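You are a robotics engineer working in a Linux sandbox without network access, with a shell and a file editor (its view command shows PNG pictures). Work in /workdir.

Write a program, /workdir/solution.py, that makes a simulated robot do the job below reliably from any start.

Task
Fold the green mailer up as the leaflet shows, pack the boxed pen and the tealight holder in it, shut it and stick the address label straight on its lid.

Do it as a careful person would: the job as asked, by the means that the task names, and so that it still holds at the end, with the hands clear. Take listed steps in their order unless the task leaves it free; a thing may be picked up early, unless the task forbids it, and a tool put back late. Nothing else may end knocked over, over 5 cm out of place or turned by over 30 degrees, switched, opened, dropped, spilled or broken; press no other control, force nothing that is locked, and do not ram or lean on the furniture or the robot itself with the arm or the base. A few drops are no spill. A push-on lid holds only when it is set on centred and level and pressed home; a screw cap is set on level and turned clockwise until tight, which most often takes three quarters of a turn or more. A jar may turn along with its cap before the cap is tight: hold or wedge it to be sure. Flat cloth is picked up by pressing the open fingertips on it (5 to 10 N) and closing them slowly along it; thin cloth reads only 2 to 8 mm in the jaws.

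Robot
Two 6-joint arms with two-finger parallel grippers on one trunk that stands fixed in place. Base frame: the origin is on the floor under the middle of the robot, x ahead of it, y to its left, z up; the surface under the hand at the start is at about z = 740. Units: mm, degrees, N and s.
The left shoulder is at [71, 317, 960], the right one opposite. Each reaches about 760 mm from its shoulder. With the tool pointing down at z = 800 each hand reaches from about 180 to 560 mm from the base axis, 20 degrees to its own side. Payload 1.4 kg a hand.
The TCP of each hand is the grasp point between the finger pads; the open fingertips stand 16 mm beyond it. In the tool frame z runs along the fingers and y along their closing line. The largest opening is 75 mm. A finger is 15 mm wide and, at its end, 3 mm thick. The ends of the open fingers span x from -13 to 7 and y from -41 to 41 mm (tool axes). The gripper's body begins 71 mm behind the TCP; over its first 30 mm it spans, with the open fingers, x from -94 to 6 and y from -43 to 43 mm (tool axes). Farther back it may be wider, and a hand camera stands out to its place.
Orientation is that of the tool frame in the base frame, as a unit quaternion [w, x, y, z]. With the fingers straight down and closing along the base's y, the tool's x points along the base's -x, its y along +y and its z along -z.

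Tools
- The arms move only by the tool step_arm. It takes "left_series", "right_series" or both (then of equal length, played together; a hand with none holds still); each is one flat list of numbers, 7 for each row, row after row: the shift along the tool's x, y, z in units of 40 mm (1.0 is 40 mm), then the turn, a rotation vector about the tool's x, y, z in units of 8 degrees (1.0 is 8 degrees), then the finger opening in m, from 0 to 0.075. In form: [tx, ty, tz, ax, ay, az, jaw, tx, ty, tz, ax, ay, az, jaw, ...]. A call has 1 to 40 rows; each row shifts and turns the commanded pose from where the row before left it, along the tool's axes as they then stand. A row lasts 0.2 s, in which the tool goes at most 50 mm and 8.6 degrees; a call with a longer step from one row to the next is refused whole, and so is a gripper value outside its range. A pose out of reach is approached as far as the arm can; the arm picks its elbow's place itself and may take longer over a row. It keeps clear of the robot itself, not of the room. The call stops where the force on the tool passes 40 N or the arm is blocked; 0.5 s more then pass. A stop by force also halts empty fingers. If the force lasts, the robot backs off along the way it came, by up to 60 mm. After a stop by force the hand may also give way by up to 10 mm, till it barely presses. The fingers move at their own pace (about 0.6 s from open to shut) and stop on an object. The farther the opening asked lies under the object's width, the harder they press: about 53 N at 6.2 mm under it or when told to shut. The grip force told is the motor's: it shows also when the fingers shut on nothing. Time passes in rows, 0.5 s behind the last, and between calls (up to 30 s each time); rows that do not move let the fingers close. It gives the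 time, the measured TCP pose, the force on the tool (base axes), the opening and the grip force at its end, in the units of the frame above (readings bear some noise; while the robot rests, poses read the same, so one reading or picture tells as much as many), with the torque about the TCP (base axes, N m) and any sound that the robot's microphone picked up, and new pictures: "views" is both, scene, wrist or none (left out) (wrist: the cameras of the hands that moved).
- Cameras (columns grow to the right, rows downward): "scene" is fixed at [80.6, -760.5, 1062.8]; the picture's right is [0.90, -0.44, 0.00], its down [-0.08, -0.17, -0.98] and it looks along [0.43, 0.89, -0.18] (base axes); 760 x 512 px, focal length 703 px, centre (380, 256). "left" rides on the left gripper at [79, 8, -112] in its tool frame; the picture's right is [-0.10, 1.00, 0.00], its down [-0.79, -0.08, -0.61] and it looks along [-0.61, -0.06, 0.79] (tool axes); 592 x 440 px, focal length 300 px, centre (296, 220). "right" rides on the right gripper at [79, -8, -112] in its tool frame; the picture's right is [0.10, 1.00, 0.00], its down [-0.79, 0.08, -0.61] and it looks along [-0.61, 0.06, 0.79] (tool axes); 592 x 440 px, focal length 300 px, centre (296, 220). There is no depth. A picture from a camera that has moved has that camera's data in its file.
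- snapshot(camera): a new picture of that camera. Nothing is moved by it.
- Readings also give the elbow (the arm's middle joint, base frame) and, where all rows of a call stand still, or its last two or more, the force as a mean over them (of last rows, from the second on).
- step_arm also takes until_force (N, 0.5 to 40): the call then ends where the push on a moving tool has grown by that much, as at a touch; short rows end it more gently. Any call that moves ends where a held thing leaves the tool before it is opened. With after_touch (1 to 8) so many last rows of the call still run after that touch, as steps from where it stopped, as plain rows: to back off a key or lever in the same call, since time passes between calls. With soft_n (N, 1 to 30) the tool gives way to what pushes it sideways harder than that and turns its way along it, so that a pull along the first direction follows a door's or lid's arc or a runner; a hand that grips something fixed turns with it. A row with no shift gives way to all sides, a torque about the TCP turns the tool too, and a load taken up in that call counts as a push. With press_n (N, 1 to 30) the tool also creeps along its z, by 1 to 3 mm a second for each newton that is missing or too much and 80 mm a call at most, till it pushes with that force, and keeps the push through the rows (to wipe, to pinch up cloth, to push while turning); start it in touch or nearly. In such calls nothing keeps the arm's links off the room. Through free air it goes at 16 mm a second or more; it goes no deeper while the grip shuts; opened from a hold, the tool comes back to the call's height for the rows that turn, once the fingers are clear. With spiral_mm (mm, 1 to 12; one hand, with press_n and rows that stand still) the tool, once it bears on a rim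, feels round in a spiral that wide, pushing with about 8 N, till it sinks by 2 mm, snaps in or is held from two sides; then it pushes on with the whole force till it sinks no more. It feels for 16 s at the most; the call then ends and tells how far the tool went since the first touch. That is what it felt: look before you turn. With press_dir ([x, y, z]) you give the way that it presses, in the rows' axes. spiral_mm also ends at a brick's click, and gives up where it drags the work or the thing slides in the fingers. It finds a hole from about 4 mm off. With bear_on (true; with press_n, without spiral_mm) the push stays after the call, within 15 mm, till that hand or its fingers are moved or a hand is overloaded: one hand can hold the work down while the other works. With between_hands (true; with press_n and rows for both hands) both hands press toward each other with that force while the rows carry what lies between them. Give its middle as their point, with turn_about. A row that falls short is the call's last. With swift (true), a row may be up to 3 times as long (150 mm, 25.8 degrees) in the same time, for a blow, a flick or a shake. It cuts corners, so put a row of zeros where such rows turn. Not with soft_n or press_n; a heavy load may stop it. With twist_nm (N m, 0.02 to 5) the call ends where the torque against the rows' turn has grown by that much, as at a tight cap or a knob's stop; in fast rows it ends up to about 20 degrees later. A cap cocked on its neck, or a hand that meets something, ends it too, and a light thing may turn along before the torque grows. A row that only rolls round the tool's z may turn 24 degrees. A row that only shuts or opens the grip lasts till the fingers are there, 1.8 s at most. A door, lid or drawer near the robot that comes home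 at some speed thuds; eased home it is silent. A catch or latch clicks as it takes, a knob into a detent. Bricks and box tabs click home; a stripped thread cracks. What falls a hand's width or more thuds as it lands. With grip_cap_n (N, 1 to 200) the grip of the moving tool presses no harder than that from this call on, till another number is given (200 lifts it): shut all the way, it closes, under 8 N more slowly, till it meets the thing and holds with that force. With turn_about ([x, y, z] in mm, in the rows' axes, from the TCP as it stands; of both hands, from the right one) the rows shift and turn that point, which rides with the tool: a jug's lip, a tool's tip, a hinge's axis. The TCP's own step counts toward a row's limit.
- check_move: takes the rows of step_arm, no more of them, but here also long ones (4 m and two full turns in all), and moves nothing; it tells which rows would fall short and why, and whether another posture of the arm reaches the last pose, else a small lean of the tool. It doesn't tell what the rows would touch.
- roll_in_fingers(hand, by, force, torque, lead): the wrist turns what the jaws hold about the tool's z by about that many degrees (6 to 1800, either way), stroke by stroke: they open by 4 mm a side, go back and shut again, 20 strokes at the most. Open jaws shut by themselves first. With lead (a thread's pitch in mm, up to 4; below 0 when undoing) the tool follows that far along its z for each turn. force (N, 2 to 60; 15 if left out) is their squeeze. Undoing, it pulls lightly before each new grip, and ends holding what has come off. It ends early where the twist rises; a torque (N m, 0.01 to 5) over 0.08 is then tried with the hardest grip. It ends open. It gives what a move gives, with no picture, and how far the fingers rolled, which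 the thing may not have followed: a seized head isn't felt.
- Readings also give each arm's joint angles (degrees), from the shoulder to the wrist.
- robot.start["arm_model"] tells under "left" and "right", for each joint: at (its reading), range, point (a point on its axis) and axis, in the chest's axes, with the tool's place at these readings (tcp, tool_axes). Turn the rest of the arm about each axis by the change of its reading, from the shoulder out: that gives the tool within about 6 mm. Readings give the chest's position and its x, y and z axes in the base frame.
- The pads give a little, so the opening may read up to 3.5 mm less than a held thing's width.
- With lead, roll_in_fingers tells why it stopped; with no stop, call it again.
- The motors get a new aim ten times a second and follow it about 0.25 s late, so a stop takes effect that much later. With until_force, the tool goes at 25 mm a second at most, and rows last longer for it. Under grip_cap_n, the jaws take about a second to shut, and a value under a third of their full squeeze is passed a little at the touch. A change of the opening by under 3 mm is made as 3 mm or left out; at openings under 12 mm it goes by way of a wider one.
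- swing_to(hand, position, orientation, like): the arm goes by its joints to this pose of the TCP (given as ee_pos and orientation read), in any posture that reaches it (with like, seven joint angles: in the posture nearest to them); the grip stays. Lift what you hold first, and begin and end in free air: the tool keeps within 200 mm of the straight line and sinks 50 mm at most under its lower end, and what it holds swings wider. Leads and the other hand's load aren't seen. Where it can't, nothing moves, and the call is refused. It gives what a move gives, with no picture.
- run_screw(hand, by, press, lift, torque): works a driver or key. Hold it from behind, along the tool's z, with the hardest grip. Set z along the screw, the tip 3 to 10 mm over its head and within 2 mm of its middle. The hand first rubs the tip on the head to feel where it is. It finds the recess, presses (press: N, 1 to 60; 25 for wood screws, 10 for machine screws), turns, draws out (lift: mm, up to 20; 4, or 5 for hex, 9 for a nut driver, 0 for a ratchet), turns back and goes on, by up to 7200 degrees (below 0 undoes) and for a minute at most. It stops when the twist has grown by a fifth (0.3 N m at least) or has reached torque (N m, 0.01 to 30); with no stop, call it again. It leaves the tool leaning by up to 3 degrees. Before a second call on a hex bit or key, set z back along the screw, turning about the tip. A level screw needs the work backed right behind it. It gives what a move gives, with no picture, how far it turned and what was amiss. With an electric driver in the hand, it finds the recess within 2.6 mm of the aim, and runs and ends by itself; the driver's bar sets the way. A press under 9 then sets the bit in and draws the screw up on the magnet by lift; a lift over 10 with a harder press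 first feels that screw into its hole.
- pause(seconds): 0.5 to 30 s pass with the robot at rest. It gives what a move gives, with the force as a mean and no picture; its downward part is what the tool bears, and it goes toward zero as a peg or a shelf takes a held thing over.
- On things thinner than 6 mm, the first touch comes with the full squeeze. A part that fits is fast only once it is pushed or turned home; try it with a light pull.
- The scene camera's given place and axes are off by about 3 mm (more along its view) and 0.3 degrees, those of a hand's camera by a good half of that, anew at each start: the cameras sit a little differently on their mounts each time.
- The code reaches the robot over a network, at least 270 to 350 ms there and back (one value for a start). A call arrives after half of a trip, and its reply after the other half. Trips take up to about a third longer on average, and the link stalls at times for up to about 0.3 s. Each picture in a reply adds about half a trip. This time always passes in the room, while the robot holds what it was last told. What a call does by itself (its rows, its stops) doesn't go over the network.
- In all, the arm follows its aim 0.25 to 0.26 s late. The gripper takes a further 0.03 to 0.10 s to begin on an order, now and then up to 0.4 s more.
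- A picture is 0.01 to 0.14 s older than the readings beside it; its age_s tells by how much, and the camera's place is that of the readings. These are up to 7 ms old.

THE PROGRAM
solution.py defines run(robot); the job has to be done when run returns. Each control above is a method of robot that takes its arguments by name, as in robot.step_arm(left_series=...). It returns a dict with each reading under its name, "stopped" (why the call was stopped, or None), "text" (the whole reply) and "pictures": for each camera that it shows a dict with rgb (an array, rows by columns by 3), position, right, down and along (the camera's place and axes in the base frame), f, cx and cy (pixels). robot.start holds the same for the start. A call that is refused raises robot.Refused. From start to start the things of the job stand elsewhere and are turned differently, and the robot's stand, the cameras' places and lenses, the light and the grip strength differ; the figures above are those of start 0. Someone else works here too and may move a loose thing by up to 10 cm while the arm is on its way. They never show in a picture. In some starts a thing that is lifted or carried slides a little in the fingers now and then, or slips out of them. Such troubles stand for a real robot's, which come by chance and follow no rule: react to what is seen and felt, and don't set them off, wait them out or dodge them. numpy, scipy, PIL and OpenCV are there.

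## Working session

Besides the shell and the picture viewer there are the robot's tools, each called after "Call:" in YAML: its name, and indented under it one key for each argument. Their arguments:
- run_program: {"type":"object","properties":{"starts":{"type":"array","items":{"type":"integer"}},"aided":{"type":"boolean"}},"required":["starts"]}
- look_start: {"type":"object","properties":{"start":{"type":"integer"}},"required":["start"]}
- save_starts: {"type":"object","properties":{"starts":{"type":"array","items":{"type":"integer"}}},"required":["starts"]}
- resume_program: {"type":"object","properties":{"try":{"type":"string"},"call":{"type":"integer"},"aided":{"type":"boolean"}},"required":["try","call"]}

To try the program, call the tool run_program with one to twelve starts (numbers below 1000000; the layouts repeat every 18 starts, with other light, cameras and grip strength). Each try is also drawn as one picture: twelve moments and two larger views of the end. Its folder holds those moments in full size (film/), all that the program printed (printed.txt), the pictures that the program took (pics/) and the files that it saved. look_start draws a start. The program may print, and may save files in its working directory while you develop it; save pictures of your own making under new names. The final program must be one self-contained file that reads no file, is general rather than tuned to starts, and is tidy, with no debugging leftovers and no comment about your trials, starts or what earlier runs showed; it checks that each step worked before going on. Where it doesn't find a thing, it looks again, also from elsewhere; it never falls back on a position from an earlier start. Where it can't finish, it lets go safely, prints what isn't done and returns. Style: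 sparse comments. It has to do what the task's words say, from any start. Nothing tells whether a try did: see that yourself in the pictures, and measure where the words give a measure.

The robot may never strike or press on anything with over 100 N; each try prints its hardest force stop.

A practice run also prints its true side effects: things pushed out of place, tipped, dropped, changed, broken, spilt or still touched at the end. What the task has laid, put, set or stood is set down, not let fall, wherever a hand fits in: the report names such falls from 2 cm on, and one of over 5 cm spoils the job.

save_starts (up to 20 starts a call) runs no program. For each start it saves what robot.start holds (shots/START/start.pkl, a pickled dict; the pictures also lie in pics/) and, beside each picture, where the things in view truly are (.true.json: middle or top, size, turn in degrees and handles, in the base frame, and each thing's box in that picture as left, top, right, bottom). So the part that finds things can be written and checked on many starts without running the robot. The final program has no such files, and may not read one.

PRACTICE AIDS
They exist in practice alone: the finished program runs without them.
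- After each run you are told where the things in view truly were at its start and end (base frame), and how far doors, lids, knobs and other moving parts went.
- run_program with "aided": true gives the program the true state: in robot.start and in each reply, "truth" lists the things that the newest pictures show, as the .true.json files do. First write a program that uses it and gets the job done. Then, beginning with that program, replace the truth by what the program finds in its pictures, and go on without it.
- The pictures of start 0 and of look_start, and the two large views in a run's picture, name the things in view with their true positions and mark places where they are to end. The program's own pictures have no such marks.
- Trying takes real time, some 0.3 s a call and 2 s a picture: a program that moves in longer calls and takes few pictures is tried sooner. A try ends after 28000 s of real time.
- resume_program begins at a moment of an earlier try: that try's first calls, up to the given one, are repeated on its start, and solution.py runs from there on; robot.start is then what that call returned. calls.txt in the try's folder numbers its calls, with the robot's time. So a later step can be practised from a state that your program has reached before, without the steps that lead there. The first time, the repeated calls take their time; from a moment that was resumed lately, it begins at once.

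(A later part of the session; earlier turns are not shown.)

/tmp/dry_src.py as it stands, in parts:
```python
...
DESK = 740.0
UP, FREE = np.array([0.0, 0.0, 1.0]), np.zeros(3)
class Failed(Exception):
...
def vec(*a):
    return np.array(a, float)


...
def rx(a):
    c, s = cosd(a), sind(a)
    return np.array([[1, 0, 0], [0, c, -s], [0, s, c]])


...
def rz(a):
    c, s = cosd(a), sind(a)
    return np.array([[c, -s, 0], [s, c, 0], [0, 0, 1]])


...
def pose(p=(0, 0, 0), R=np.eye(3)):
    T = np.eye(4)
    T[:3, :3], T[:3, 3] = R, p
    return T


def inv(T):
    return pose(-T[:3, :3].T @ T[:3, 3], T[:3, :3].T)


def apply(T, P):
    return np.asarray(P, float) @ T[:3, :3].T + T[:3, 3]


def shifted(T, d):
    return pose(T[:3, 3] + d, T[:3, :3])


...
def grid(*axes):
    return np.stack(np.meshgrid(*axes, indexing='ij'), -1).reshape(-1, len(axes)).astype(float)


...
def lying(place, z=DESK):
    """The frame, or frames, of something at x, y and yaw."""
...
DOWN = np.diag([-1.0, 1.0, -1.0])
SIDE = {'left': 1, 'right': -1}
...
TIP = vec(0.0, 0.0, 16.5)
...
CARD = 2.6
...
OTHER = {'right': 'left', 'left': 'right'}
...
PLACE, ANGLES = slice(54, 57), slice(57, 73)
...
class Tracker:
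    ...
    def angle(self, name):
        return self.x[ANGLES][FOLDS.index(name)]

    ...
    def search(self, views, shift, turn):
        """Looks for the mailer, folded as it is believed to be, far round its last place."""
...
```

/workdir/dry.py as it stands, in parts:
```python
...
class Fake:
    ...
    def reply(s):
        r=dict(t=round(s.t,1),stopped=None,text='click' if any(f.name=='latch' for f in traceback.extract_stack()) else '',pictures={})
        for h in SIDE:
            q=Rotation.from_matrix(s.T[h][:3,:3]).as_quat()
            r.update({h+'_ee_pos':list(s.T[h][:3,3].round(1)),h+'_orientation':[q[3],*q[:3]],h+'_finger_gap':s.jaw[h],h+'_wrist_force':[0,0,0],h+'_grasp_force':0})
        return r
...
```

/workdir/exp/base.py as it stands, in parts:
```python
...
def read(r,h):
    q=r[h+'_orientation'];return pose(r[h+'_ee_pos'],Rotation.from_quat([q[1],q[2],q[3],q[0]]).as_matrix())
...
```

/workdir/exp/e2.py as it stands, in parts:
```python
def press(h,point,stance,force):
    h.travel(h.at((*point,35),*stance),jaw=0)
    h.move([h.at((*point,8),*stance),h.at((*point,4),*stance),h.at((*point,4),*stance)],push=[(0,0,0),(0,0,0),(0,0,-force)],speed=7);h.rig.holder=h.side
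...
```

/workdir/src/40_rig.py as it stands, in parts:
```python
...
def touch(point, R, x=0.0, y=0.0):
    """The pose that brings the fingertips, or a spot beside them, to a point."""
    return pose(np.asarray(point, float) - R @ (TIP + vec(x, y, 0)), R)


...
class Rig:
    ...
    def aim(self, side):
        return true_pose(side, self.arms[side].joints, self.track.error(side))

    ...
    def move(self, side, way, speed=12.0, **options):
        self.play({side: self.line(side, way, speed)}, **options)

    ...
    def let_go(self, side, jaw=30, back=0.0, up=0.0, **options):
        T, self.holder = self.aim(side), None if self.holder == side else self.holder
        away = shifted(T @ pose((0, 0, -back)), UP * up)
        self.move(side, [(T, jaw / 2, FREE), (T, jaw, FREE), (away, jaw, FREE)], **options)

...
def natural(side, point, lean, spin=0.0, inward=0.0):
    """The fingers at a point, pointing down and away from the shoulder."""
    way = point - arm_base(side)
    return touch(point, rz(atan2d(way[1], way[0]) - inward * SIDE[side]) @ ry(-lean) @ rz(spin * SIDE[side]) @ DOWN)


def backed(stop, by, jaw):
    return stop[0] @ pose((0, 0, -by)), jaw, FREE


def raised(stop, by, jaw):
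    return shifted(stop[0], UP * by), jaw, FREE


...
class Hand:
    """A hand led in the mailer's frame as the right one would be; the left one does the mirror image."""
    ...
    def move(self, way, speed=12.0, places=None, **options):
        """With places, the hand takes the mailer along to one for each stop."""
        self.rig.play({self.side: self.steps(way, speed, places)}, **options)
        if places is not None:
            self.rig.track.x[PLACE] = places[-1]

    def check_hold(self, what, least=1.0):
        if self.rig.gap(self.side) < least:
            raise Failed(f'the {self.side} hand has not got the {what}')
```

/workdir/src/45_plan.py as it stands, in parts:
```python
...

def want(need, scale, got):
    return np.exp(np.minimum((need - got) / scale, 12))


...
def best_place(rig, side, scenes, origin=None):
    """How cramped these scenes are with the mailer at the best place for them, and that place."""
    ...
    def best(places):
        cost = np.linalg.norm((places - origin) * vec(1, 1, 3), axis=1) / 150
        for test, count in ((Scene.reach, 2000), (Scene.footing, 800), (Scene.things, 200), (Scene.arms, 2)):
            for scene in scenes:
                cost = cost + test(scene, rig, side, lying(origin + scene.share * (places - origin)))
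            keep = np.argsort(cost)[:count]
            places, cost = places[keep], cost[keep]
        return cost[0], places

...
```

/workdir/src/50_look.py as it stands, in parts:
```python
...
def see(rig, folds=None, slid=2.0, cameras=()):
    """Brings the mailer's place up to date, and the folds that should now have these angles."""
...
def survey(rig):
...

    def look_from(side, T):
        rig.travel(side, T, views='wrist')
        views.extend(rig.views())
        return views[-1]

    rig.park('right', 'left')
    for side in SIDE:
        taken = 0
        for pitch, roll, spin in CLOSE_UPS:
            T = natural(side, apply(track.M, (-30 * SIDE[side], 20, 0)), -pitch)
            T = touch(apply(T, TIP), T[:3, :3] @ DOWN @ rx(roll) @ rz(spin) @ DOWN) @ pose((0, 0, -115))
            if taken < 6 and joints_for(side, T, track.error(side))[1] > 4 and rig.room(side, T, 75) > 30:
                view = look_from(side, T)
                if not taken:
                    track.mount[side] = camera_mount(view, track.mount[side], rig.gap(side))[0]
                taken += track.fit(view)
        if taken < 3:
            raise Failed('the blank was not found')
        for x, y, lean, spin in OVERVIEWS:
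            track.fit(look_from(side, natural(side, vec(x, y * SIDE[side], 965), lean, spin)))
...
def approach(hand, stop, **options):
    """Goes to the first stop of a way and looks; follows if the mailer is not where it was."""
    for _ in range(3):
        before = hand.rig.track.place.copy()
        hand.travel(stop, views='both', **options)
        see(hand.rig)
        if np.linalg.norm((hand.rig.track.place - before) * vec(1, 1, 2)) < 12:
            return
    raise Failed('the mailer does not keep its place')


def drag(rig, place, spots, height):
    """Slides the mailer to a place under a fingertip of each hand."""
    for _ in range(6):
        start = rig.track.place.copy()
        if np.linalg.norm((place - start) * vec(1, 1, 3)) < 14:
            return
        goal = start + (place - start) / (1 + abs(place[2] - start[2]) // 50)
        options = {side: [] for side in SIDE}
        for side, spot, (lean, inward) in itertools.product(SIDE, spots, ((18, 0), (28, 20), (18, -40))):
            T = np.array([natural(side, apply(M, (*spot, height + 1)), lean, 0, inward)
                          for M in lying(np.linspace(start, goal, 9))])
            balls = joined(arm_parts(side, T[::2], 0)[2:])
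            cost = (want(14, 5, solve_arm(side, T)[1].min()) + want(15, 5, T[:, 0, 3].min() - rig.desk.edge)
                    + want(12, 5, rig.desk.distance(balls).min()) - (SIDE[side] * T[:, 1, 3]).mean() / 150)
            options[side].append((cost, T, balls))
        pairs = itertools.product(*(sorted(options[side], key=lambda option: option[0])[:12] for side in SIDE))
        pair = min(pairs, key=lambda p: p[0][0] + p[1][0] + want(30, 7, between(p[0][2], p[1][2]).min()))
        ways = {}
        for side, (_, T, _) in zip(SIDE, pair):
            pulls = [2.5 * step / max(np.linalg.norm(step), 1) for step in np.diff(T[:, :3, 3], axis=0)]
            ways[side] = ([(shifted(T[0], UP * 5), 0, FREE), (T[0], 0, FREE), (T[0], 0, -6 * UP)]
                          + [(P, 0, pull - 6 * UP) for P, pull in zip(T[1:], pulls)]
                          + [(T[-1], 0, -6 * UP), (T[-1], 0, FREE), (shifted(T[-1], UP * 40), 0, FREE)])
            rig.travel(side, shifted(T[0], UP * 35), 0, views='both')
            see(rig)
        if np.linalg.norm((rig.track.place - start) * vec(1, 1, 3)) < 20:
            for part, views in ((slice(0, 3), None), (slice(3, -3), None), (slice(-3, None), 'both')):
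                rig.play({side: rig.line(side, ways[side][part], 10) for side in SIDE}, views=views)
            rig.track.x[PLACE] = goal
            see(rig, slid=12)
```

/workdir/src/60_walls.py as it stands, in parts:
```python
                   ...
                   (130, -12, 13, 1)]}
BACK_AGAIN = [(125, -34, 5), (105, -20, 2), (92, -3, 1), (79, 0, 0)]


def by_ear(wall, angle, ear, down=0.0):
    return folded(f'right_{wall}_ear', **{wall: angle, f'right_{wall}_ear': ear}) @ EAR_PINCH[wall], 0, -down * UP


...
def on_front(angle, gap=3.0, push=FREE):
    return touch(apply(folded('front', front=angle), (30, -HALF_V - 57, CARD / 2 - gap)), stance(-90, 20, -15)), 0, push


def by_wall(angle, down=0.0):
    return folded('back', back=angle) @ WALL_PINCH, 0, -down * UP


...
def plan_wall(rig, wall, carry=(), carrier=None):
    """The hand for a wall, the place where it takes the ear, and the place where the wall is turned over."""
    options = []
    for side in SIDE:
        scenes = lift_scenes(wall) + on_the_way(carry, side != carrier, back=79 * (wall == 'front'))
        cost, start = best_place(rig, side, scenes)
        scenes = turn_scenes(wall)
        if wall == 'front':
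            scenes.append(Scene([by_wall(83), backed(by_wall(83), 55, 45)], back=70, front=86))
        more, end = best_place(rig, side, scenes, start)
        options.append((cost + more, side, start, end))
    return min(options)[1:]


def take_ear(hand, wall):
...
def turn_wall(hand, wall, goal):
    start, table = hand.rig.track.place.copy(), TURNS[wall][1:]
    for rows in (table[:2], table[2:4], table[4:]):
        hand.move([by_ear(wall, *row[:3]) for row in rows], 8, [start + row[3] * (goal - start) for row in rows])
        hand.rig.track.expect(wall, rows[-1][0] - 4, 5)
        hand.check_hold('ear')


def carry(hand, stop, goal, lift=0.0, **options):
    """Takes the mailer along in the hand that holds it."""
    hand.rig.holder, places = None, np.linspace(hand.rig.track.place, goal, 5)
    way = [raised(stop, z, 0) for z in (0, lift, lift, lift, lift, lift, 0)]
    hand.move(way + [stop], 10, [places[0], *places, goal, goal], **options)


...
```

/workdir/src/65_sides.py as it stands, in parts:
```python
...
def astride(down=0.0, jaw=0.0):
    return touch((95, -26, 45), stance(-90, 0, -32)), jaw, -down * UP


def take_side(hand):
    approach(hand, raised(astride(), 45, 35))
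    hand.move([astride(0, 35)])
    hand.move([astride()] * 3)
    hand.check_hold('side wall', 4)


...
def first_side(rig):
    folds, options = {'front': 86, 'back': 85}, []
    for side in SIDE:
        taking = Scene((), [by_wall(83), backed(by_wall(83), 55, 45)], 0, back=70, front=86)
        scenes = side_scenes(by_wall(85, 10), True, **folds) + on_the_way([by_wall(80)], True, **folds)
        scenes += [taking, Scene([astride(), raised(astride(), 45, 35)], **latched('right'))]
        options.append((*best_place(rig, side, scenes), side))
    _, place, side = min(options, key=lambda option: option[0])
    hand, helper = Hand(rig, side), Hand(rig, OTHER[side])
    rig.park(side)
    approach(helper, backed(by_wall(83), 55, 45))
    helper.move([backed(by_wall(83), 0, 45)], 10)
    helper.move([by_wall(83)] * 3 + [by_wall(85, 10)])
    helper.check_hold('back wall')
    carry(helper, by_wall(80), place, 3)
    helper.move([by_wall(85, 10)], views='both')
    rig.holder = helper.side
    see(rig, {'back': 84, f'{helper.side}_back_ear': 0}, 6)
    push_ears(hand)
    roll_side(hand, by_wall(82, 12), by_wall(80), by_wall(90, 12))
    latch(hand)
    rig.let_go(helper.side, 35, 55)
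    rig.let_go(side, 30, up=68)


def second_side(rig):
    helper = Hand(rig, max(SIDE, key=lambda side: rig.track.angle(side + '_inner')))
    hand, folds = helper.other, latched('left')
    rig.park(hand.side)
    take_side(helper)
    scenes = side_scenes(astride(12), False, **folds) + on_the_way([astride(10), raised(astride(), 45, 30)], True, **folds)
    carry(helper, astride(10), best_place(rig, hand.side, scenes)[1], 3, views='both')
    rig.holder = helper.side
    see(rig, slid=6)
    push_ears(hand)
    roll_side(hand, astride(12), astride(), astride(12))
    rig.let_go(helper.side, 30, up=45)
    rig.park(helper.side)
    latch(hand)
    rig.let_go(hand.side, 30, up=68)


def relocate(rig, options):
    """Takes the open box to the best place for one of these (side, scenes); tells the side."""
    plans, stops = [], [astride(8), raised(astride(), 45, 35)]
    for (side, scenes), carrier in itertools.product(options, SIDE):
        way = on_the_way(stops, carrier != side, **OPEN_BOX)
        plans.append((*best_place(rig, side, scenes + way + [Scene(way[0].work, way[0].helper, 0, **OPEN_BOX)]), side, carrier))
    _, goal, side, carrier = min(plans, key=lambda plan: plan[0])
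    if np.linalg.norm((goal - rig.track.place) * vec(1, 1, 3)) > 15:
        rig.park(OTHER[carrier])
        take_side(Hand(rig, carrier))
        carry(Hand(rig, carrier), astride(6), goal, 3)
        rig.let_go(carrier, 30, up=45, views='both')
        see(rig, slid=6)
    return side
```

```bash
cd /workdir && cat > tmp/sub.py <<'E'
def sub(f,a,b,n=1):
    f='/workdir/src/'+f if '/' not in f else f
    s=open(f).read();assert s.count(a)>=1,(f,a);open(f,'w').write(s.replace(a,b) if n==0 else s.replace(a,b,n))
def redo(f,start,end,new):
    f='/workdir/src/'+f if '/' not in f else f
    s=open(f).read();i=s.index(start);j=s.index(end,i+1) if end else len(s);open(f,'w').write(s[:i]+new+s[j:])
E
python3 - <<'E'
exec(open('tmp/sub.py').read())
sub('50_look.py',"""            T = natural(side, apply(track.M, (-30 * SIDE[side], 20, 0)), -pitch)
            T = touch(apply(T, TIP), T[:3, :3] @ DOWN @ rx(roll) @ rz(spin) @ DOWN) @ pose((0, 0, -115))
""","""            R = natural(side, point, -pitch)[:3, :3] @ DOWN @ rx(roll) @ rz(spin) @ DOWN
            T = touch(point, R) @ pose((0, 0, -115))
""")
sub('50_look.py',"        taken = 0\n","""        x, y, _ = apply(track.M, (-30 * SIDE[side], 20, 0))
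        point, taken = vec(np.clip(x, 370, 440), SIDE[side] * max(SIDE[side] * y, 10), DESK), 0
""")
sub('50_look.py',"2.5 * step / max(np.linalg.norm(step), 1)","4.5 * step / max(np.linalg.norm(step), 1)")
sub('50_look.py',"-6 * UP","-5 * UP",0);sub('50_look.py',"pull - 6 * UP","pull - 5 * UP")
sub('50_look.py',"np.linalg.norm((place - start) * vec(1, 1, 3)) < 14","off_by(start, place) < 18")
sub('50_look.py',"np.linalg.norm((rig.track.place - start) * vec(1, 1, 3)) < 20","off_by(rig.track.place, start) < 20")
sub('50_look.py',"np.linalg.norm((hand.rig.track.place - before) * vec(1, 1, 2)) < 12","off_by(hand.rig.track.place, before) < 14")
sub('45_plan.py',"def want(","""def off_by(place, goal):
    return np.linalg.norm((place - goal) * vec(1, 1, 3), axis=-1)


def want(""")
sub('45_plan.py',"cost = np.linalg.norm((places - origin) * vec(1, 1, 3), axis=1) / 150","cost = off_by(places, origin) / 150 + 1.5 * (off_by(places, origin) > 0)")
sub('40_rig.py',"    def check_hold(","""    def press(self, way, most, speed=6.0):
        \"\"\"Goes on stop by stop till the hand pushes that hard.\"\"\"
        for stop in way:
            self.move([stop], speed)
            if np.linalg.norm(self.rig.reply[self.side + '_wrist_force']) > most:
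                return

    def check_hold(""")
redo('60_walls.py','def carry(',None,'''def carry(hand, goal, lift=0.0):
    """Takes the mailer along in the hand that holds it."""
    rig = hand.rig
    rig.holder = None
    for _ in range(3):
        if off_by(rig.track.place, goal) < 15:
            return
        places = np.linspace(rig.track.place, goal, 5)[[0, 0, 1, 2, 3, 4, 4]]
        poses = lying(places) @ inv(rig.track.M) @ rig.aim(hand.side)
        rig.move(hand.side, [(shifted(T, UP * lift * (0 < k < 6)), 0, FREE) for k, T in enumerate(poses)], 10, views='both')
        rig.track.x[PLACE] = goal
        see(rig, slid=15)


def raise_back(rig):
    side, start, end = plan_wall(rig, 'back')
    drag(rig, start, np.vstack([FLAT_SPOTS, grid([-70, 70], [100, 170])]), CARD)
    hand = Hand(rig, side)
    take_ear(hand, 'back')
    turn_wall(hand, 'back', end)
    hand.move([by_ear('back', *row) for row in BACK_AGAIN], 8, views='both')
    see(rig, {'back': 75, f'{side}_back_ear': -5, f'{OTHER[side]}_back_ear': -6, f'{side}_wing': -8}, 15)
    carry(hand, plan_wall(rig, 'front', [by_ear('back', 75, 0), backed(by_ear('back', 75, 0), 45, 30)], side)[1])
    rig.let_go(side, 30, 45, views='both')
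    see(rig, {'back': 69, f'{side}_back_ear': -10}, 6)
    if rig.track.angle('back') < 58:
        raise Failed('the back wall did not stay up')


def raise_front(rig):
    side, start, end = plan_wall(rig, 'front')
    drag(rig, start, FLAT_SPOTS, CARD)
    hand, helper = Hand(rig, side), Hand(rig, OTHER[side])
    take_ear(hand, 'front')
    turn_wall(hand, 'front', end)
    see(rig, {'front': 127, f'{side}_front_ear': -7, 'back': 66}, 10, ('scene', helper.side))
    approach(helper, on_front(rig.track.angle('front'), 35))
    a = rig.track.angle('front')
    helper.move([on_front(a, 8), on_front(a, 3, (0, 1, -4)), on_front(a + 3, 3, (0, 3, -13))], 8)
    rig.let_go(side, 35, 70)
    helper.press([on_front(a, 3, (0, v, z)) for a, v, z in FLATTEN], 29)
    helper.move([on_front(160, 3, (0, 1, -12)), on_front(140, 3, (0, 2, -8)), on_front(120, 3, (0, 2, -3)), on_front(104),
                 raised(on_front(95, 12), 25, 0)], views='both')
    see(rig, {'front': 86, 'left_front_ear': -21, 'right_front_ear': -21, 'back': 66}, 14, (side,))
    if rig.track.angle('front') < 72:
        raise Failed('the front wall did not stay up')
''')
sub('60_walls.py',"(92, -3, 1), (79, 0, 0)]\n","""(92, -3, 1), (75, 0, 0)]
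FLATTEN = [(145, 3, -16), (153, 3, -18), (160, 2, -19), (166, 2, -21), (171, 1, -23), (176, 0, -25)]
FLAT_SPOTS = np.vstack([grid([-150, -90, 90, 150], [-40, 0]), grid([-70, 70], [-100])])
""")
sub('60_walls.py',"back=79 * (wall","back=72 * (wall")
sub('65_sides.py',"""    carry(helper, by_wall(80), place, 3)
""","""    helper.move([by_wall(80)], views='both')
    see(rig, {'back': 78, f'{helper.side}_back_ear': 0}, 5)
    carry(helper, place, 3)
""")
sub('65_sides.py',"see(rig, {'back': 84, f'{helper.side}_back_ear': 0}, 6)","see(rig, {'back': 84}, 4)")
sub('65_sides.py',"""    carry(helper, astride(10), best_place(rig, hand.side, scenes)[1], 3, views='both')
    rig.holder = helper.side
    see(rig, slid=6)
""","""    carry(helper, best_place(rig, hand.side, scenes)[1], 3)
    helper.move([astride(10)])
    rig.holder = helper.side
""")
sub('65_sides.py',"np.linalg.norm((goal - rig.track.place) * vec(1, 1, 3)) > 15","off_by(rig.track.place, goal) > 15")
sub('65_sides.py',"carry(Hand(rig, carrier), astride(6), goal, 3)","carry(Hand(rig, carrier), goal, 3)")
sub('65_sides.py',"""    hand.move([astride()] * 3)
""","""    hand.move([astride()] * 3, views='both')
    see(hand.rig, slid=4)
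""")
sub('65_sides.py',"[astride(8), raised","[astride(), raised")
E
python3 build.py exp/dev.py
```

```text
(no output)
```

Call:
run_program:
  starts: [3,0,13]
  aided: true

```text
start 3: the program ran to its end; ended at 196 s after 56 calls; force stops 0; side effects: ml box left back ear is still touched; ml box left dust is still touched; picture: runs/076_start3/film.png
truly, at the start (base frame, mm): green mailer middle [384.0, -3.0, 741.0], turned -75.0 degrees; boxed pen middle [456.0, 402.0, 758.0], turned -58.0 degrees; green mailer inside top [387.0, -2.0, 743.0], turned -75.0 degrees; tealight holder middle [388.0, 339.0, 759.0], turned -60.0 degrees; address label middle [360.0, -433.0, 815.0], turned -111.0 degrees; green mailer right front ear middle [326.0, -144.0, 741.0], turned to -0.0 degrees (shut 90.0, open 0.0); green mailer front wall middle [294.0, -27.0, 741.0], turned to 0.0 degrees (shut 90.0, open 0.0); green mailer right outer wall middle [418.0, -131.0, 741.0], turned to -0.0 degrees (shut 90.0, open 0.0); green mailer left inner wall middle [330.0, 198.0, 741.0], turned to 0.0 degrees (shut 90.0, open 0.0); green mailer left wall top middle [339.0, 162.0, 741.0], turned to 0.0 degrees (shut 90.0, open 0.0); green mailer right wall top middle [428.0, -168.0, 741.0], turned to 0.0 degrees (shut 90.0, open 0.0); green mailer left outer wall middle [349.0, 126.0, 741.0], turned to -0.0 degrees (shut 90.0, open 0.0); green mailer right inner wall middle [437.0, -204.0, 741.0], turned to 0.0 degrees (shut 90.0, open 0.0); green mailer left back ear middle [441.0, 138.0, 741.0], turned to 0.0 degrees (shut 90.0, open 0.0); green mailer left front ear middle [263.0, 91.0, 741.0], turned to -0.0 degrees (shut 90.0, open 0.0); green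 mailer right back ear middle [504.0, -96.0, 741.0], turned to 0.0 degrees (shut 90.0, open 0.0)
truly, at the end (base frame, mm): green mailer middle [429.0, -83.0, 743.0], turned -44.0 degrees; boxed pen middle [456.0, 402.0, 758.0], turned -58.0 degrees; green mailer inside top [431.0, -80.0, 744.0], turned -44.0 degrees; tealight holder middle [388.0, 339.0, 759.0], turned -60.0 degrees; address label middle [360.0, -433.0, 815.0], turned -111.0 degrees; green mailer left back ear middle [395.0, 55.0, 773.0], turned to -19.7 degrees (shut 90.0, open 0.0); green mailer left lid wing middle [409.0, 58.0, 867.0], turned to 4.9 degrees (shut 90.0, open 0.0); green mailer left outer wall middle [333.0, 9.0, 744.0], turned to 0.7 degrees (shut 90.0, open 0.0); green mailer left wall top middle [305.0, 35.0, 744.0], turned to 0.4 degrees (shut 90.0, open 0.0); green mailer left inner wall middle [278.0, 61.0, 745.0], turned to 0.1 degrees (shut 90.0, open 0.0); green mailer back wall middle [476.0, -34.0, 777.0], turned to 73.3 degrees (shut 90.0, open 0.0); green mailer lid middle [491.0, -18.0, 866.0], turned to 3.5 degrees (shut 90.0, open 0.0); green mailer left front ear middle [277.0, -65.0, 743.0], turned to 1.4 degrees (shut 90.0, open 0.0); green mailer tuck flap middle [505.0, -4.0, 952.0], turned to -0.0 degrees (shut 90.0, open 0.0); label feeder middle [397.0, -448.0, 777.0], turned -111.0 degrees; green mailer front wall middle [364.0, -150.0, 742.0], turned to 0.5 degrees (shut 90.0, open 0.0)
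truly, parts that move: green mailer right front ear turns from 90 (shut) to 0 (open) degrees: -0 at the start, -0 to -0 on the way, 0 at the end; green mailer front wall turns from 90 (shut) to 0 (open) degrees: 0 at the start, 0 to 0.5 on the way, 0.5 at the end; green mailer right outer wall turns from 90 (shut) to 0 (open) degrees: -0 at the start, -0 to 0.1 on the way, 0 at the end; green mailer left inner wall turns from 90 (shut) to 0 (open) degrees: 0 at the start, 0 to 0.1 on the way, 0.1 at the end; green mailer left wall top turns from 90 (shut) to 0 (open) degrees: 0 at the start, 0 to 0.4 on the way, 0.4 at the end; green mailer right wall top turns from 90 (shut) to 0 (open) degrees: 0 at the start, 0 to 0.4 on the way, 0.3 at the end; green mailer left outer wall turns from 90 (shut) to 0 (open) degrees: -0 at the start, -0 to 1 on the way, 0.7 at the end; green mailer right inner wall turns from 90 (shut) to 0 (open) degrees: 0 at the start, 0 to 0 on the way, -0 at the end
ERROR in raise the back wall @56 Failed('the left arm does not reach there') raise_back:1412 carry:1399 move:951 line:945
calls 27

start 0: the program ran to its end; ended at 180 s after 48 calls; force stops 0; side effects: ml box left back ear is still touched; ml box left dust is still touched; picture: runs/076_start0/film.png
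truly, at the start (base frame, mm): green mailer middle [391.0, 113.0, 741.0], turned -75.0 degrees; boxed pen middle [478.0, 519.0, 758.0], turned 28.0 degrees; green mailer inside top [395.0, 114.0, 743.0], turned -75.0 degrees; tealight holder middle [536.0, 447.0, 759.0], turned 26.0 degrees; address label middle [386.0, -282.0, 815.0], turned -76.0 degrees; green mailer right front ear middle [334.0, -28.0, 741.0], turned to -0.0 degrees (shut 90.0, open 0.0); green mailer front wall middle [301.0, 88.0, 741.0], turned to -0.0 degrees (shut 90.0, open 0.0); green mailer right outer wall middle [426.0, -16.0, 741.0], turned to -0.0 degrees (shut 90.0, open 0.0); green mailer right wall top middle [436.0, -52.0, 741.0], turned to 0.0 degrees (shut 90.0, open 0.0); green mailer right inner wall middle [446.0, -88.0, 741.0], turned to 0.0 degrees (shut 90.0, open 0.0); green mailer left front ear middle [270.0, 206.0, 741.0], turned to -0.0 degrees (shut 90.0, open 0.0); green mailer right back ear middle [512.0, 20.0, 741.0], turned to 0.0 degrees (shut 90.0, open 0.0); green mailer back wall middle [482.0, 137.0, 741.0], turned to -0.0 degrees (shut 90.0, open 0.0); green mailer left outer wall middle [356.0, 241.0, 741.0], turned to -0.0 degrees (shut 90.0, open 0.0); green mailer left wall top middle [346.0, 278.0, 741.0], turned to 0.0 degrees (shut 90.0, open 0.0); label feeder middle [425.0, -272.0, 777.0], turned -76.0 degrees
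truly, at the end (base frame, mm): green mailer middle [521.0, 50.0, 745.0], turned -29.0 degrees; boxed pen middle [478.0, 519.0, 758.0], turned 28.0 degrees; green mailer inside top [523.0, 54.0, 746.0], turned -29.0 degrees; tealight holder middle [536.0, 447.0, 759.0], turned 26.0 degrees; address label middle [386.0, -282.0, 815.0], turned -76.0 degrees; green mailer left back ear middle [453.0, 176.0, 772.0], turned to -19.3 degrees (shut 90.0, open 0.0); green mailer left lid wing middle [464.0, 184.0, 866.0], turned to 5.0 degrees (shut 90.0, open 0.0); green mailer left outer wall middle [405.0, 115.0, 742.0], turned to 0.9 degrees (shut 90.0, open 0.0); green mailer left wall top middle [372.0, 134.0, 742.0], turned to 1.1 degrees (shut 90.0, open 0.0); green mailer left inner wall middle [339.0, 152.0, 743.0], turned to 0.6 degrees (shut 90.0, open 0.0); green mailer back wall middle [554.0, 111.0, 779.0], turned to 72.8 degrees (shut 90.0, open 0.0); green mailer lid middle [563.0, 131.0, 868.0], turned to 3.6 degrees (shut 90.0, open 0.0); green mailer left front ear middle [370.0, 29.0, 742.0], turned to 1.4 degrees (shut 90.0, open 0.0); green mailer tuck flap middle [571.0, 149.0, 954.0], turned to -0.0 degrees (shut 90.0, open 0.0); label feeder middle [425.0, -272.0, 777.0], turned -76.0 degrees; green mailer front wall middle [475.0, -31.0, 744.0], turned to 0.4 degrees (shut 90.0, open 0.0)
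truly, parts that move: green mailer right front ear turns from 90 (shut) to 0 (open) degrees: -0 at the start, -0 to -0 on the way, 0 at the end; green mailer front wall turns from 90 (shut) to 0 (open) degrees: -0 at the start, -0 to 0.5 on the way, 0.4 at the end; green mailer right outer wall turns from 90 (shut) to 0 (open) degrees: -0 at the start, -0 to 0.1 on the way, 0 at the end; green mailer right wall top turns from 90 (shut) to 0 (open) degrees: 0 at the start, 0 to 0.3 on the way, 0.3 at the end; green mailer right inner wall turns from 90 (shut) to 0 (open) degrees: 0 at the start, 0 to 0 on the way, -0 at the end; green mailer left front ear turns from 90 (shut) to 0 (open) degrees: -0 at the start, -0 to 1.7 on the way, 1.4 at the end; green mailer right back ear turns from 90 (shut) to 0 (open) degrees: 0 at the start, -7.2 to 0.1 on the way, -7.2 at the end; green mailer back wall turns from 90 (shut) to 0 (open) degrees: -0 at the start, -0 to 141.6 on the way, 72.8 at the end
ERROR in raise the back wall @48 Failed('the left arm does not reach there') raise_back:1412 carry:1399 move:951 line:945
calls 26

start 13: the program ran to its end; ended at 379 s after 124 calls; force stops 0; side effects: ml box back is still touched; ml box right back ear is still touched; ml box left side is still touched; ml box left inner is still touched; picture: runs/076_start13/film.png
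truly, at the start (base frame, mm): green mailer middle [320.0, -145.0, 741.0], turned -64.0 degrees; boxed pen middle [499.0, 196.0, 758.0], turned -114.0 degrees; green mailer inside top [324.0, -144.0, 743.0], turned -64.0 degrees; tealight holder middle [409.0, 217.0, 759.0], turned -116.0 degrees; address label middle [266.0, -524.0, 815.0], turned -70.0 degrees; green mailer right front ear middle [290.0, -295.0, 741.0], turned to -0.0 degrees (shut 90.0, open 0.0); green mailer right outer wall middle [378.0, -265.0, 741.0], turned to -0.0 degrees (shut 90.0, open 0.0); green mailer left back ear middle [350.0, 4.0, 741.0], turned to 0.0 degrees (shut 90.0, open 0.0); green mailer front wall middle [236.0, -186.0, 741.0], turned to 0.0 degrees (shut 90.0, open 0.0); green mailer right wall top middle [395.0, -299.0, 741.0], turned to 0.0 degrees (shut 90.0, open 0.0); green mailer left inner wall middle [229.0, 42.0, 741.0], turned to 0.0 degrees (shut 90.0, open 0.0); green mailer left wall top middle [245.0, 8.0, 741.0], turned to 0.0 degrees (shut 90.0, open 0.0); green mailer left lid wing middle [438.0, 37.0, 741.0], turned to 0.0 degrees (shut 90.0, open 0.0); green mailer left outer wall middle [262.0, -26.0, 741.0], turned to -0.0 degrees (shut 90.0, open 0.0); green mailer right inner wall middle [411.0, -333.0, 741.0], turned to 0.0 degrees (shut 90.0, open 0.0); green mailer right back ear middle [456.0, -214.0, 741.0], turned to 0.0 degrees (shut 90.0, open 0.0)
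truly, at the end (base frame, mm): green mailer middle [349.0, -122.0, 743.0], turned -109.0 degrees; boxed pen middle [499.0, 196.0, 758.0], turned -114.0 degrees; green mailer inside top [353.0, -124.0, 745.0], turned -109.0 degrees; address label middle [266.0, -524.0, 815.0], turned -70.0 degrees; green mailer left front ear middle [345.0, -21.0, 781.0], turned to 89.7 degrees (shut 90.0, open 0.0); green mailer left outer wall middle [382.0, -30.0, 778.0], turned to 90.1 degrees (shut 90.0, open 0.0); green mailer left inner wall middle [379.0, -38.0, 782.0], turned to 117.6 degrees (shut 90.0, open 0.0); green mailer right back ear middle [366.0, -257.0, 775.0], turned to -0.6 degrees (shut 90.0, open 0.0); green mailer left wall top middle [382.0, -33.0, 815.0], turned to 57.4 degrees (shut 90.0, open 0.0); green mailer right lid wing middle [368.0, -249.0, 869.0], turned to 0.1 degrees (shut 90.0, open 0.0); green mailer right outer wall middle [306.0, -248.0, 743.0], turned to 0.5 degrees (shut 90.0, open 0.0); green mailer front wall middle [290.0, -102.0, 778.0], turned to 81.9 degrees (shut 90.0, open 0.0); green mailer back wall middle [405.0, -142.0, 777.0], turned to 90.4 degrees (shut 90.0, open 0.0); green mailer right wall top middle [294.0, -284.0, 743.0], turned to 1.2 degrees (shut 90.0, open 0.0); green mailer lid middle [405.0, -142.0, 869.0], turned to 1.1 degrees (shut 90.0, open 0.0); green mailer right front ear middle [243.0, -213.0, 776.0], turned to -17.7 degrees (shut 90.0, open 0.0)
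truly, parts that move: green mailer right front ear turns from 90 (shut) to 0 (open) degrees: -0 at the start, -37.3 to 40.6 on the way, -17.7 at the end; green mailer right outer wall turns from 90 (shut) to 0 (open) degrees: -0 at the start, -0.1 to 2.2 on the way, 0.5 at the end; green mailer left back ear turns from 90 (shut) to 0 (open) degrees: 0 at the start, -36.8 to 141.4 on the way, 89.9 at the end; green mailer front wall turns from 90 (shut) to 0 (open) degrees: 0 at the start, 0 to 151.8 on the way, 81.9 at the end; green mailer right wall top turns from 90 (shut) to 0 (open) degrees: 0 at the start, 0 to 3.3 on the way, 1.2 at the end; green mailer left inner wall turns from 90 (shut) to 0 (open) degrees: 0 at the start, 0 to 121 on the way, 117.6 at the end; green mailer left wall top turns from 90 (shut) to 0 (open) degrees: 0 at the start, 0 to 69.7 on the way, 57.4 at the end; green mailer left lid wing turns from 90 (shut) to 0 (open) degrees: 0 at the start, 0 to 5.5 on the way, 1.1 at the end
ERROR in fold the first side wall @124 Failed('the tabs of the left wall did not click home') first_side:1579 latch:1553
calls 26 57 91
```

```bash
cd /workdir && cat > tr.py <<'E'
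"""tr.py run start [from [to]] : compact view of a trace."""
import sys,re
L=open('/workdir/runs/%03d_start%s/trace.txt'%(int(sys.argv[1]),sys.argv[2])).read().split('\n');a=int(sys.argv[3]) if len(sys.argv)>3 else 0;b=int(sys.argv[4]) if len(sys.argv)>4 else 9999;n=0
for l in L:
    m=re.match(r'(\d+) (\w+)',l)
    if m: n=int(m[1])
    if not a<=n<=b: continue
    if m and m[2] in('approach','settle','park') and '=' not in l and 'tilt' not in l: continue
    if l.startswith('   see') and '=' not in l:
        e=[float(x) for x in re.search(r'\[(.*)\]',l)[1].split()]
        if max(map(abs,e))<3: continue
    print(re.sub(r' \d\.\ds| g0(?= )','',l)[:170].replace('plan plan_','').rstrip())
E
python3 tr.py 76 3 27 | grep -v take_ear; python3 tr.py 76 0 26 | grep -v take_ear;  python3 tr.py 76 13 26
```

```text
28 drag:1252 L e 0,-1,-1 F -1,2,1 dM 0,0,0
29 drag:1252 R e -1,-2,-1 F 1,0,1 dM 0,0,0
30 drag:1256 L e -1,-2,1 F -1,0,7 R e -1,-1,0 F 0,0,10 dM 0,0,0
31 drag:1256 L e 2,6,1 F -1,4,4 R e 1,5,1 F -1,2,4 dM -19,-11,3
32 drag:1256 L e 1,0,2 F 0,0,-3 R e 0,0,1 F 0,0,-3 dM -19,-11,3
53 turn_wall:1385 L e -3,-11,-3 F -1,4,2 g2 dM -3,-36,4 tilt 1 Lbe=28 back=56
54 turn_wall:1385 L e -3,-8,-4 F -1,-2,5 g2 dM -25,-17,-10 Lbe=8 back=89
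55 turn_wall:1385 L e 2,-8,-4 F -4,0,14 g2 dM -23,-30,-7 Lbe=-35 back=142
56 raise_back:1410 L e -3,-3,-4 F -1,-1,-1 g2 dM 40,0,21 tilt 1 Lbe=-19 Lw=4 back=73 lid=3
   see raise_back:1411 err [ 0.9 -0.5 -0.4] Lw=-7/4
   wall:1345 left 3.8 506,-87,-80
   wall:1349 left 7.9 386,-27,-100
   wall:1345 right 2.7 513,-47,-72
   wall:1349 right 4.7 380,-14,-85
ERROR in raise the back wall @56 Failed('the left arm does not reach there') raise_back:1412 carry:1399 move:951 line:945

27 drag:1252 L e 0,0,-1 F -1,3,1 dM 0,0,0
28 drag:1252 R e -2,0,0 F 1,-1,1 dM 0,0,0
29 drag:1256 L e 0,-1,-1 F -1,0,7 R e -1,-1,0 F 0,0,6 dM 0,0,0
30 drag:1256 L e 3,-3,0 F -3,1,2 R e 0,7,0 F -3,2,4 dM -2,-51,7
31 drag:1256 L e 0,0,0 F 3,0,-3 R e 1,0,-1 F -1,0,-2 dM -2,-52,7
45 turn_wall:1385 L e 0,-19,-3 F -2,0,5 g2 dM 27,-23,10 back=52 Lbe=25
46 turn_wall:1385 L e 0,-20,-2 F -1,-4,4 g2 dM -11,-24,-4 tilt 2 Lfe=1 back=85 Lo=1 Lbe=3
47 turn_wall:1385 L e 3,-14,-4 F -3,-2,15 g2 dM -13,-33,-8 Rbe=-7 back=141 Lo=0 Lbe=-34
48 raise_back:1410 L e -3,-2,-4 F -1,-3,2 g2 dM 43,7,21 tilt 1 back=72 Lbe=-19 Lw=5 lid=3
   see raise_back:1411 err [4.7 5.8 3. ] Rbe=12/-7 back=78/72 Lw=-10/5
   CHEAT place
   wall:1345 left 4.9 534,-14,-75
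   wall:1349 left 4.1 386,140,-75
   wall:1345 right 5.0 446,120,-65
   wall:1349 right 27.3 380,120,-72
ERROR in raise the back wall @48 Failed('the left arm does not reach there') raise_back:1412 carry:1399 move:951 line:945

27 drag:1252 L e 1,0,1 F -2,-1,1 dM 0,0,0
28 drag:1252 R e 0,-1,-1 F 0,2,1 dM 0,1,0
29 drag:1256 L e -1,-2,0 F 1,1,7 R e -1,-2,0 F 0,0,6 dM 0,0,0
30 drag:1256 L e 4,-6,1 F -6,-1,6 R e 1,-1,0 F -2,2,4 dM -8,-26,1
31 drag:1256 L e 0,-2,-1 F -1,-1,-1 R e 1,-1,1 F -3,-3,0 dM -8,-26,1
33 take_ear:1357 R e 0,-2,-2 F 2,-1,13 dM 0,0,0
35 take_ear:1364 L e 1,1,1 F -9,-1,0 g50 dM 0,0,0
36 take_ear:1365 L e 8,-1,-7 F -8,-2,0 g50 dM 0,0,0 Lbe=7
37 take_ear:1366 L e 0,0,0 F 4,1,0 g50 dM 0,0,0
39 take_ear:1364 L e 2,0,4 F -7,0,1 g50 dM 0,-1,0 Lbe=8
40 take_ear:1365 L e -5,0,-9 F -6,-1,1 g50 dM 0,-1,0 Lbe=42
41 take_ear:1366 L e 0,0,-1 F 5,2,-2 g50 dM 0,-1,0 Lbe=17
43 take_ear:1370 L e 1,0,1 F -1,0,1 g30 dM 0,0,0
47 take_ear:1372 L e -2,0,1 F -5,-3,3 g30 dM 0,0,0
48 take_ear:1373 L e -2,0,0 F -5,-4,3 g30 dM 0,0,0 Lbe=39
49 take_ear:1374 L e -1,0,0 F -1,-1,0 g2 dM 0,0,0
50 take_ear:1377 R e 0,1,1 F 1,3,-2 dM 0,1,0
52 turn_wall:1385 L e -5,-17,-3 F 0,1,4 g2 dM 2,-15,-5 Lbe=26 back=54
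53 turn_wall:1385 L e -1,-18,-3 F -3,-4,5 g2 dM -15,-14,-7 tilt 1 Lbe=-1 back=87
54 turn_wall:1385 L e 6,-16,-5 F -4,-1,16 g2 dM -12,-22,-7 Lbe=-36 back=143
55 raise_back:1410 L e -1,-1,0 F 0,-1,0 g2 dM 27,-6,14 tilt 1 Lbe=-14 Lw=4 back=74
   see raise_back:1411 err [ 2.4  2.5 -1. ] Lbe=-8/-14 Lw=-7/4
   wall:1345 left 11.7 453,-167,-90
   wall:1349 left 28.2 353,100,-82
   wall:1345 right 4.0 446,-106,-50
   wall:1349 right 11.9 353,-100,-88
56 carry:1399 L e 0,-4,-1 F 4,4,-4 g2 dM 51,80,6 tilt 1
57 let_go:960 L e 0,0,0 F 5,2,-5 g30 dM -1,-3,1 Lw=1 back=69
== raise the back wall done: call 57 t 203
   wall:1345 left 3.8 440,-146,-100
   wall:1349 left 28.1 346,107,-80
   wall:1345 right 2.0 460,-93,-55
   wall:1349 right 12.4 360,-107,-88
58 drag:1252 L e 1,-1,0 F -2,1,1 dM -1,-2,-1
59 drag:1252 R e 0,1,0 F -1,-1,0 dM 0,-1,0 Rbe=-2
60 drag:1256 L e 0,-2,0 F -1,1,10 R e -1,-1,1 F -3,-5,10 dM 0,-1,-1
61 drag:1256 L e -2,4,0 F -3,-3,6 R e -6,7,2 F -4,-6,4 dM 16,13,-4 Lbe=-11
62 drag:1256 L e 0,1,1 F -1,0,-1 R e -3,1,-1 F 0,0,-2 dM 16,13,-4
63 approach:1222 L e -1,1,1 F -1,0,0 dM 0,1,-1 back=65
   see approach:1223 err [-1.  -0.7  0.7] back=70/65
64 take_ear:1357 L e -3,-2,-4 F -3,2,19 dM 1,1,-1
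66 take_ear:1364 R e -2,-1,0 F 6,0,3 g50 dM 1,1,-1
67 take_ear:1365 R e 6,-2,-9 F 2,-6,3 g50 dM 1,1,-1 Rfe=38
68 take_ear:1366 R e -1,-1,0 F -4,-6,0 g50 dM 1,1,-1 Rfe=14
70 take_ear:1370 R e 0,-1,-1 F 5,2,-2 g30 dM 1,1,-1
72 take_ear:1372 R e -1,-2,-1 F 3,1,-1 g30 dM 1,1,-1
73 take_ear:1373 R e -1,1,-3 F 5,1,-1 g30 dM 1,1,-1 Rfe=37
74 take_ear:1374 R e 0,-1,-1 F -4,-1,0 g2 dM 1,1,-1 Rfe=40
75 take_ear:1377 L e -1,1,0 F 0,0,-3 dM 1,0,-1
77 turn_wall:1385 R e 3,8,0 F 6,5,-1 g2 dM -35,1,-17 Rfe=17 front=55
78 turn_wall:1385 R e 2,9,2 F 1,2,3 g2 dM -24,2,-6 tilt 1 Rfe=-8 front=88
79 turn_wall:1385 R e 1,12,1 F 0,1,7 g2 dM 0,-4,-11 tilt 1 Rfe=-10 Ro=1 front=127
   see raise_front:1425 err [-0.3 10.8 -1. ]
   CHEAT place
82 approach:1222 L e 0,0,3 F 0,0,0 dM 0,0,-1 tilt 1 Lbe=-9
83 raise_front:1428 L e -4,-6,-7 F 0,-3,11 dM 3,-5,-2 Rfe=-8 front=130 Lt=2
84 let_go:960 R e 1,1,1 F -2,-2,0 g35 dM 2,-5,-2 Rfe=-5 Ro=0 front=136 Lfe=-3
85 press:1079 L e -7,-14,-11 F -3,-6,15 dM 2,-5,-2 Rfe=-9 front=141 Lfe=-8
86 press:1079 L e -7,-17,-7 F -4,-8,18 dM 2,-6,-2 Rfe=-17 front=144 Lfe=-15
87 press:1079 L e -6,-20,-3 F -6,-6,23 dM 2,-6,-2 Rfe=-24 front=147 Lfe=-23
88 press:1079 L e -6,-22,0 F -5,-3,27 dM 2,-6,-2 Rfe=-30 front=149 Lfe=-29
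89 press:1079 L e -7,-25,-1 F -4,-4,29 dM 2,-6,-2 Rfe=-37 front=151 Lfe=-36
90 raise_front:1431 L e -1,0,0 F 4,4,-1 dM 17,-7,-5 Rfe=-17 front=89 Lo=2 back=64 Lfe=-19
   see raise_front:1433 err [ 3.7 21.6 -0.2] Rfe=-13/-17
   CHEAT place
== raise the front wall done: call 91 t 291
   plan first_side:1563 left 9.4 346,-126,-108
   plan first_side:1563 right 66.3 320,180,-68
94 first_side:1568 R e 0,-1,-1 F 1,1,2 g46 dM -1,-1,0
95 first_side:1569 R e -1,-2,1 F 2,6,4 g2 dM -2,2,-1 tilt 2 Ro=2 Rbe=0 back=83
96 first_side:1571 R e -2,1,3 F -2,-7,3 g2 dM 2,1,-1 tilt 1 back=79
   see first_side:1572 err [ 2.1 10.8  0.1]
   CHEAT place
97 carry:1399 R e -1,2,2 F 1,-1,3 g2 dM -53,-15,-9
98 first_side:1574 R e -1,1,1 F 1,4,6 g2 dM 1,0,-1 tilt 1 back=84
99 approach:1222 L e 0,3,0 F 0,-3,0 dM 0,0,-1 tilt 1 Lt=1 Lo=0
100 push_ears:1521 L e 0,-1,-2 F 0,-1,1 dM 0,-1,-1 tilt 1
101 push_ears:1522 L e 5,9,11 F -2,-4,2 dM 0,0,-1 tilt 2 Lbe=141
102 push_ears:1523 L e -1,0,0 F 1,-1,-2 dM 0,0,-1 tilt 1 Lbe=72
103 approach:1222 L e 0,-1,1 F -1,3,-2 dM 0,0,0 tilt 1
104 push_ears:1521 L e 0,-2,0 F -1,0,2 dM 0,1,0 tilt 1
105 push_ears:1522 L e 11,-17,-3 F 0,4,-2 dM -2,1,1 tilt 1 front=78 Lo=-1 Lfe=149
106 push_ears:1523 L e -1,-1,0 F 0,0,-2 dM -2,1,1 tilt 1 Lfe=77
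   see push_ears:1524 err [ 1.5 -1.  -0.1] front=88/78
107 approach:1222 L e 0,-1,0 F 1,-1,1 g8 dM -1,1,0 tilt 1
   see approach:1223 err [ 0.3 -1.8  0. ] Lfe=68/77
108 roll_side:1532 R e 0,1,3 F 1,3,0 g2 dM -1,2,0 tilt 6 Rt=3 back=79
109 roll_side:1533 L e -9,-1,-3 F -4,1,-1 g8 dM 0,1,-1 tilt 6
110 roll_side:1534 R e 2,-1,1 F 3,0,6 g2 dM -1,0,-1 tilt 2 Rt=1 Li=4 Lt=4 Lo=6 back=80
   see roll_side:1536 err [0.8 3.  0.7] Lt=0/4 back=85/80
111 roll_side:1538 L e -1,2,1 F -1,0,-1 g20 dM -1,-2,-1 tilt 2 Li=10 Lt=11 Lo=24
112 roll_side:1538 L e 0,1,2 F -2,0,-1 g40 dM -1,-2,-1 tilt 2 Lbe=81 Li=8 Lt=9 Lo=57 Lfe=79
113 roll_side:1538 L e 2,-4,-1 F -3,-2,2 g60 dM -1,-2,-1 tilt 2 Lbe=92 Li=13 Lt=25 Lo=90 Lfe=92
114 roll_side:1540 R e 3,1,0 F 5,2,9 g2 dM -1,-2,-1 tilt 1 Lbe=90 Lt=27 Rbe=1 back=88
115 roll_side:1538 L e 6,-5,-2 F -1,0,4 g56 dM -2,-2,0 tilt 1 Li=35 Lt=69 Lfe=97
116 roll_side:1538 L e 5,-2,0 F -6,-4,5 g37 dM -2,-2,0 Li=82 Lt=61 Lfe=93
117 latch:1547 L e 6,-1,11 F 1,0,1 g14 dM 1,-1,-1 front=80 Li=116 Lt=59 Lfe=90
  ! 118 stopped in row 4 (left hand): the held thing left the tool;
119 latch:1550 L e 6,-12,-15 F 1,0,10 g12 dM 1,-2,-1 Li=119
120 latch:1550 L e 5,-16,-18 F 0,-1,24 g12 dM 1,-2,-1 Lt=60
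121 latch:1550 L e 3,-16,-18 F 3,-1,22 g12 dM 1,-2,-1
122 latch:1550 L e 2,-16,-18 F 3,2,22 g12 dM 1,-2,-1
123 latch:1550 L e 0,-17,-19 F 1,0,23 g12 dM 1,-2,-1
124 latch:1551 L e 1,-4,-1 F -3,-4,0 g14 dM 2,0,-2 tilt 1 Ro=0 front=81 Li=117 Lt=57 Rbe=0 back=90
ERROR in fold the first side wall @124 Failed('the tabs of the left wall did not click home') first_side:1579 latch:1553
```

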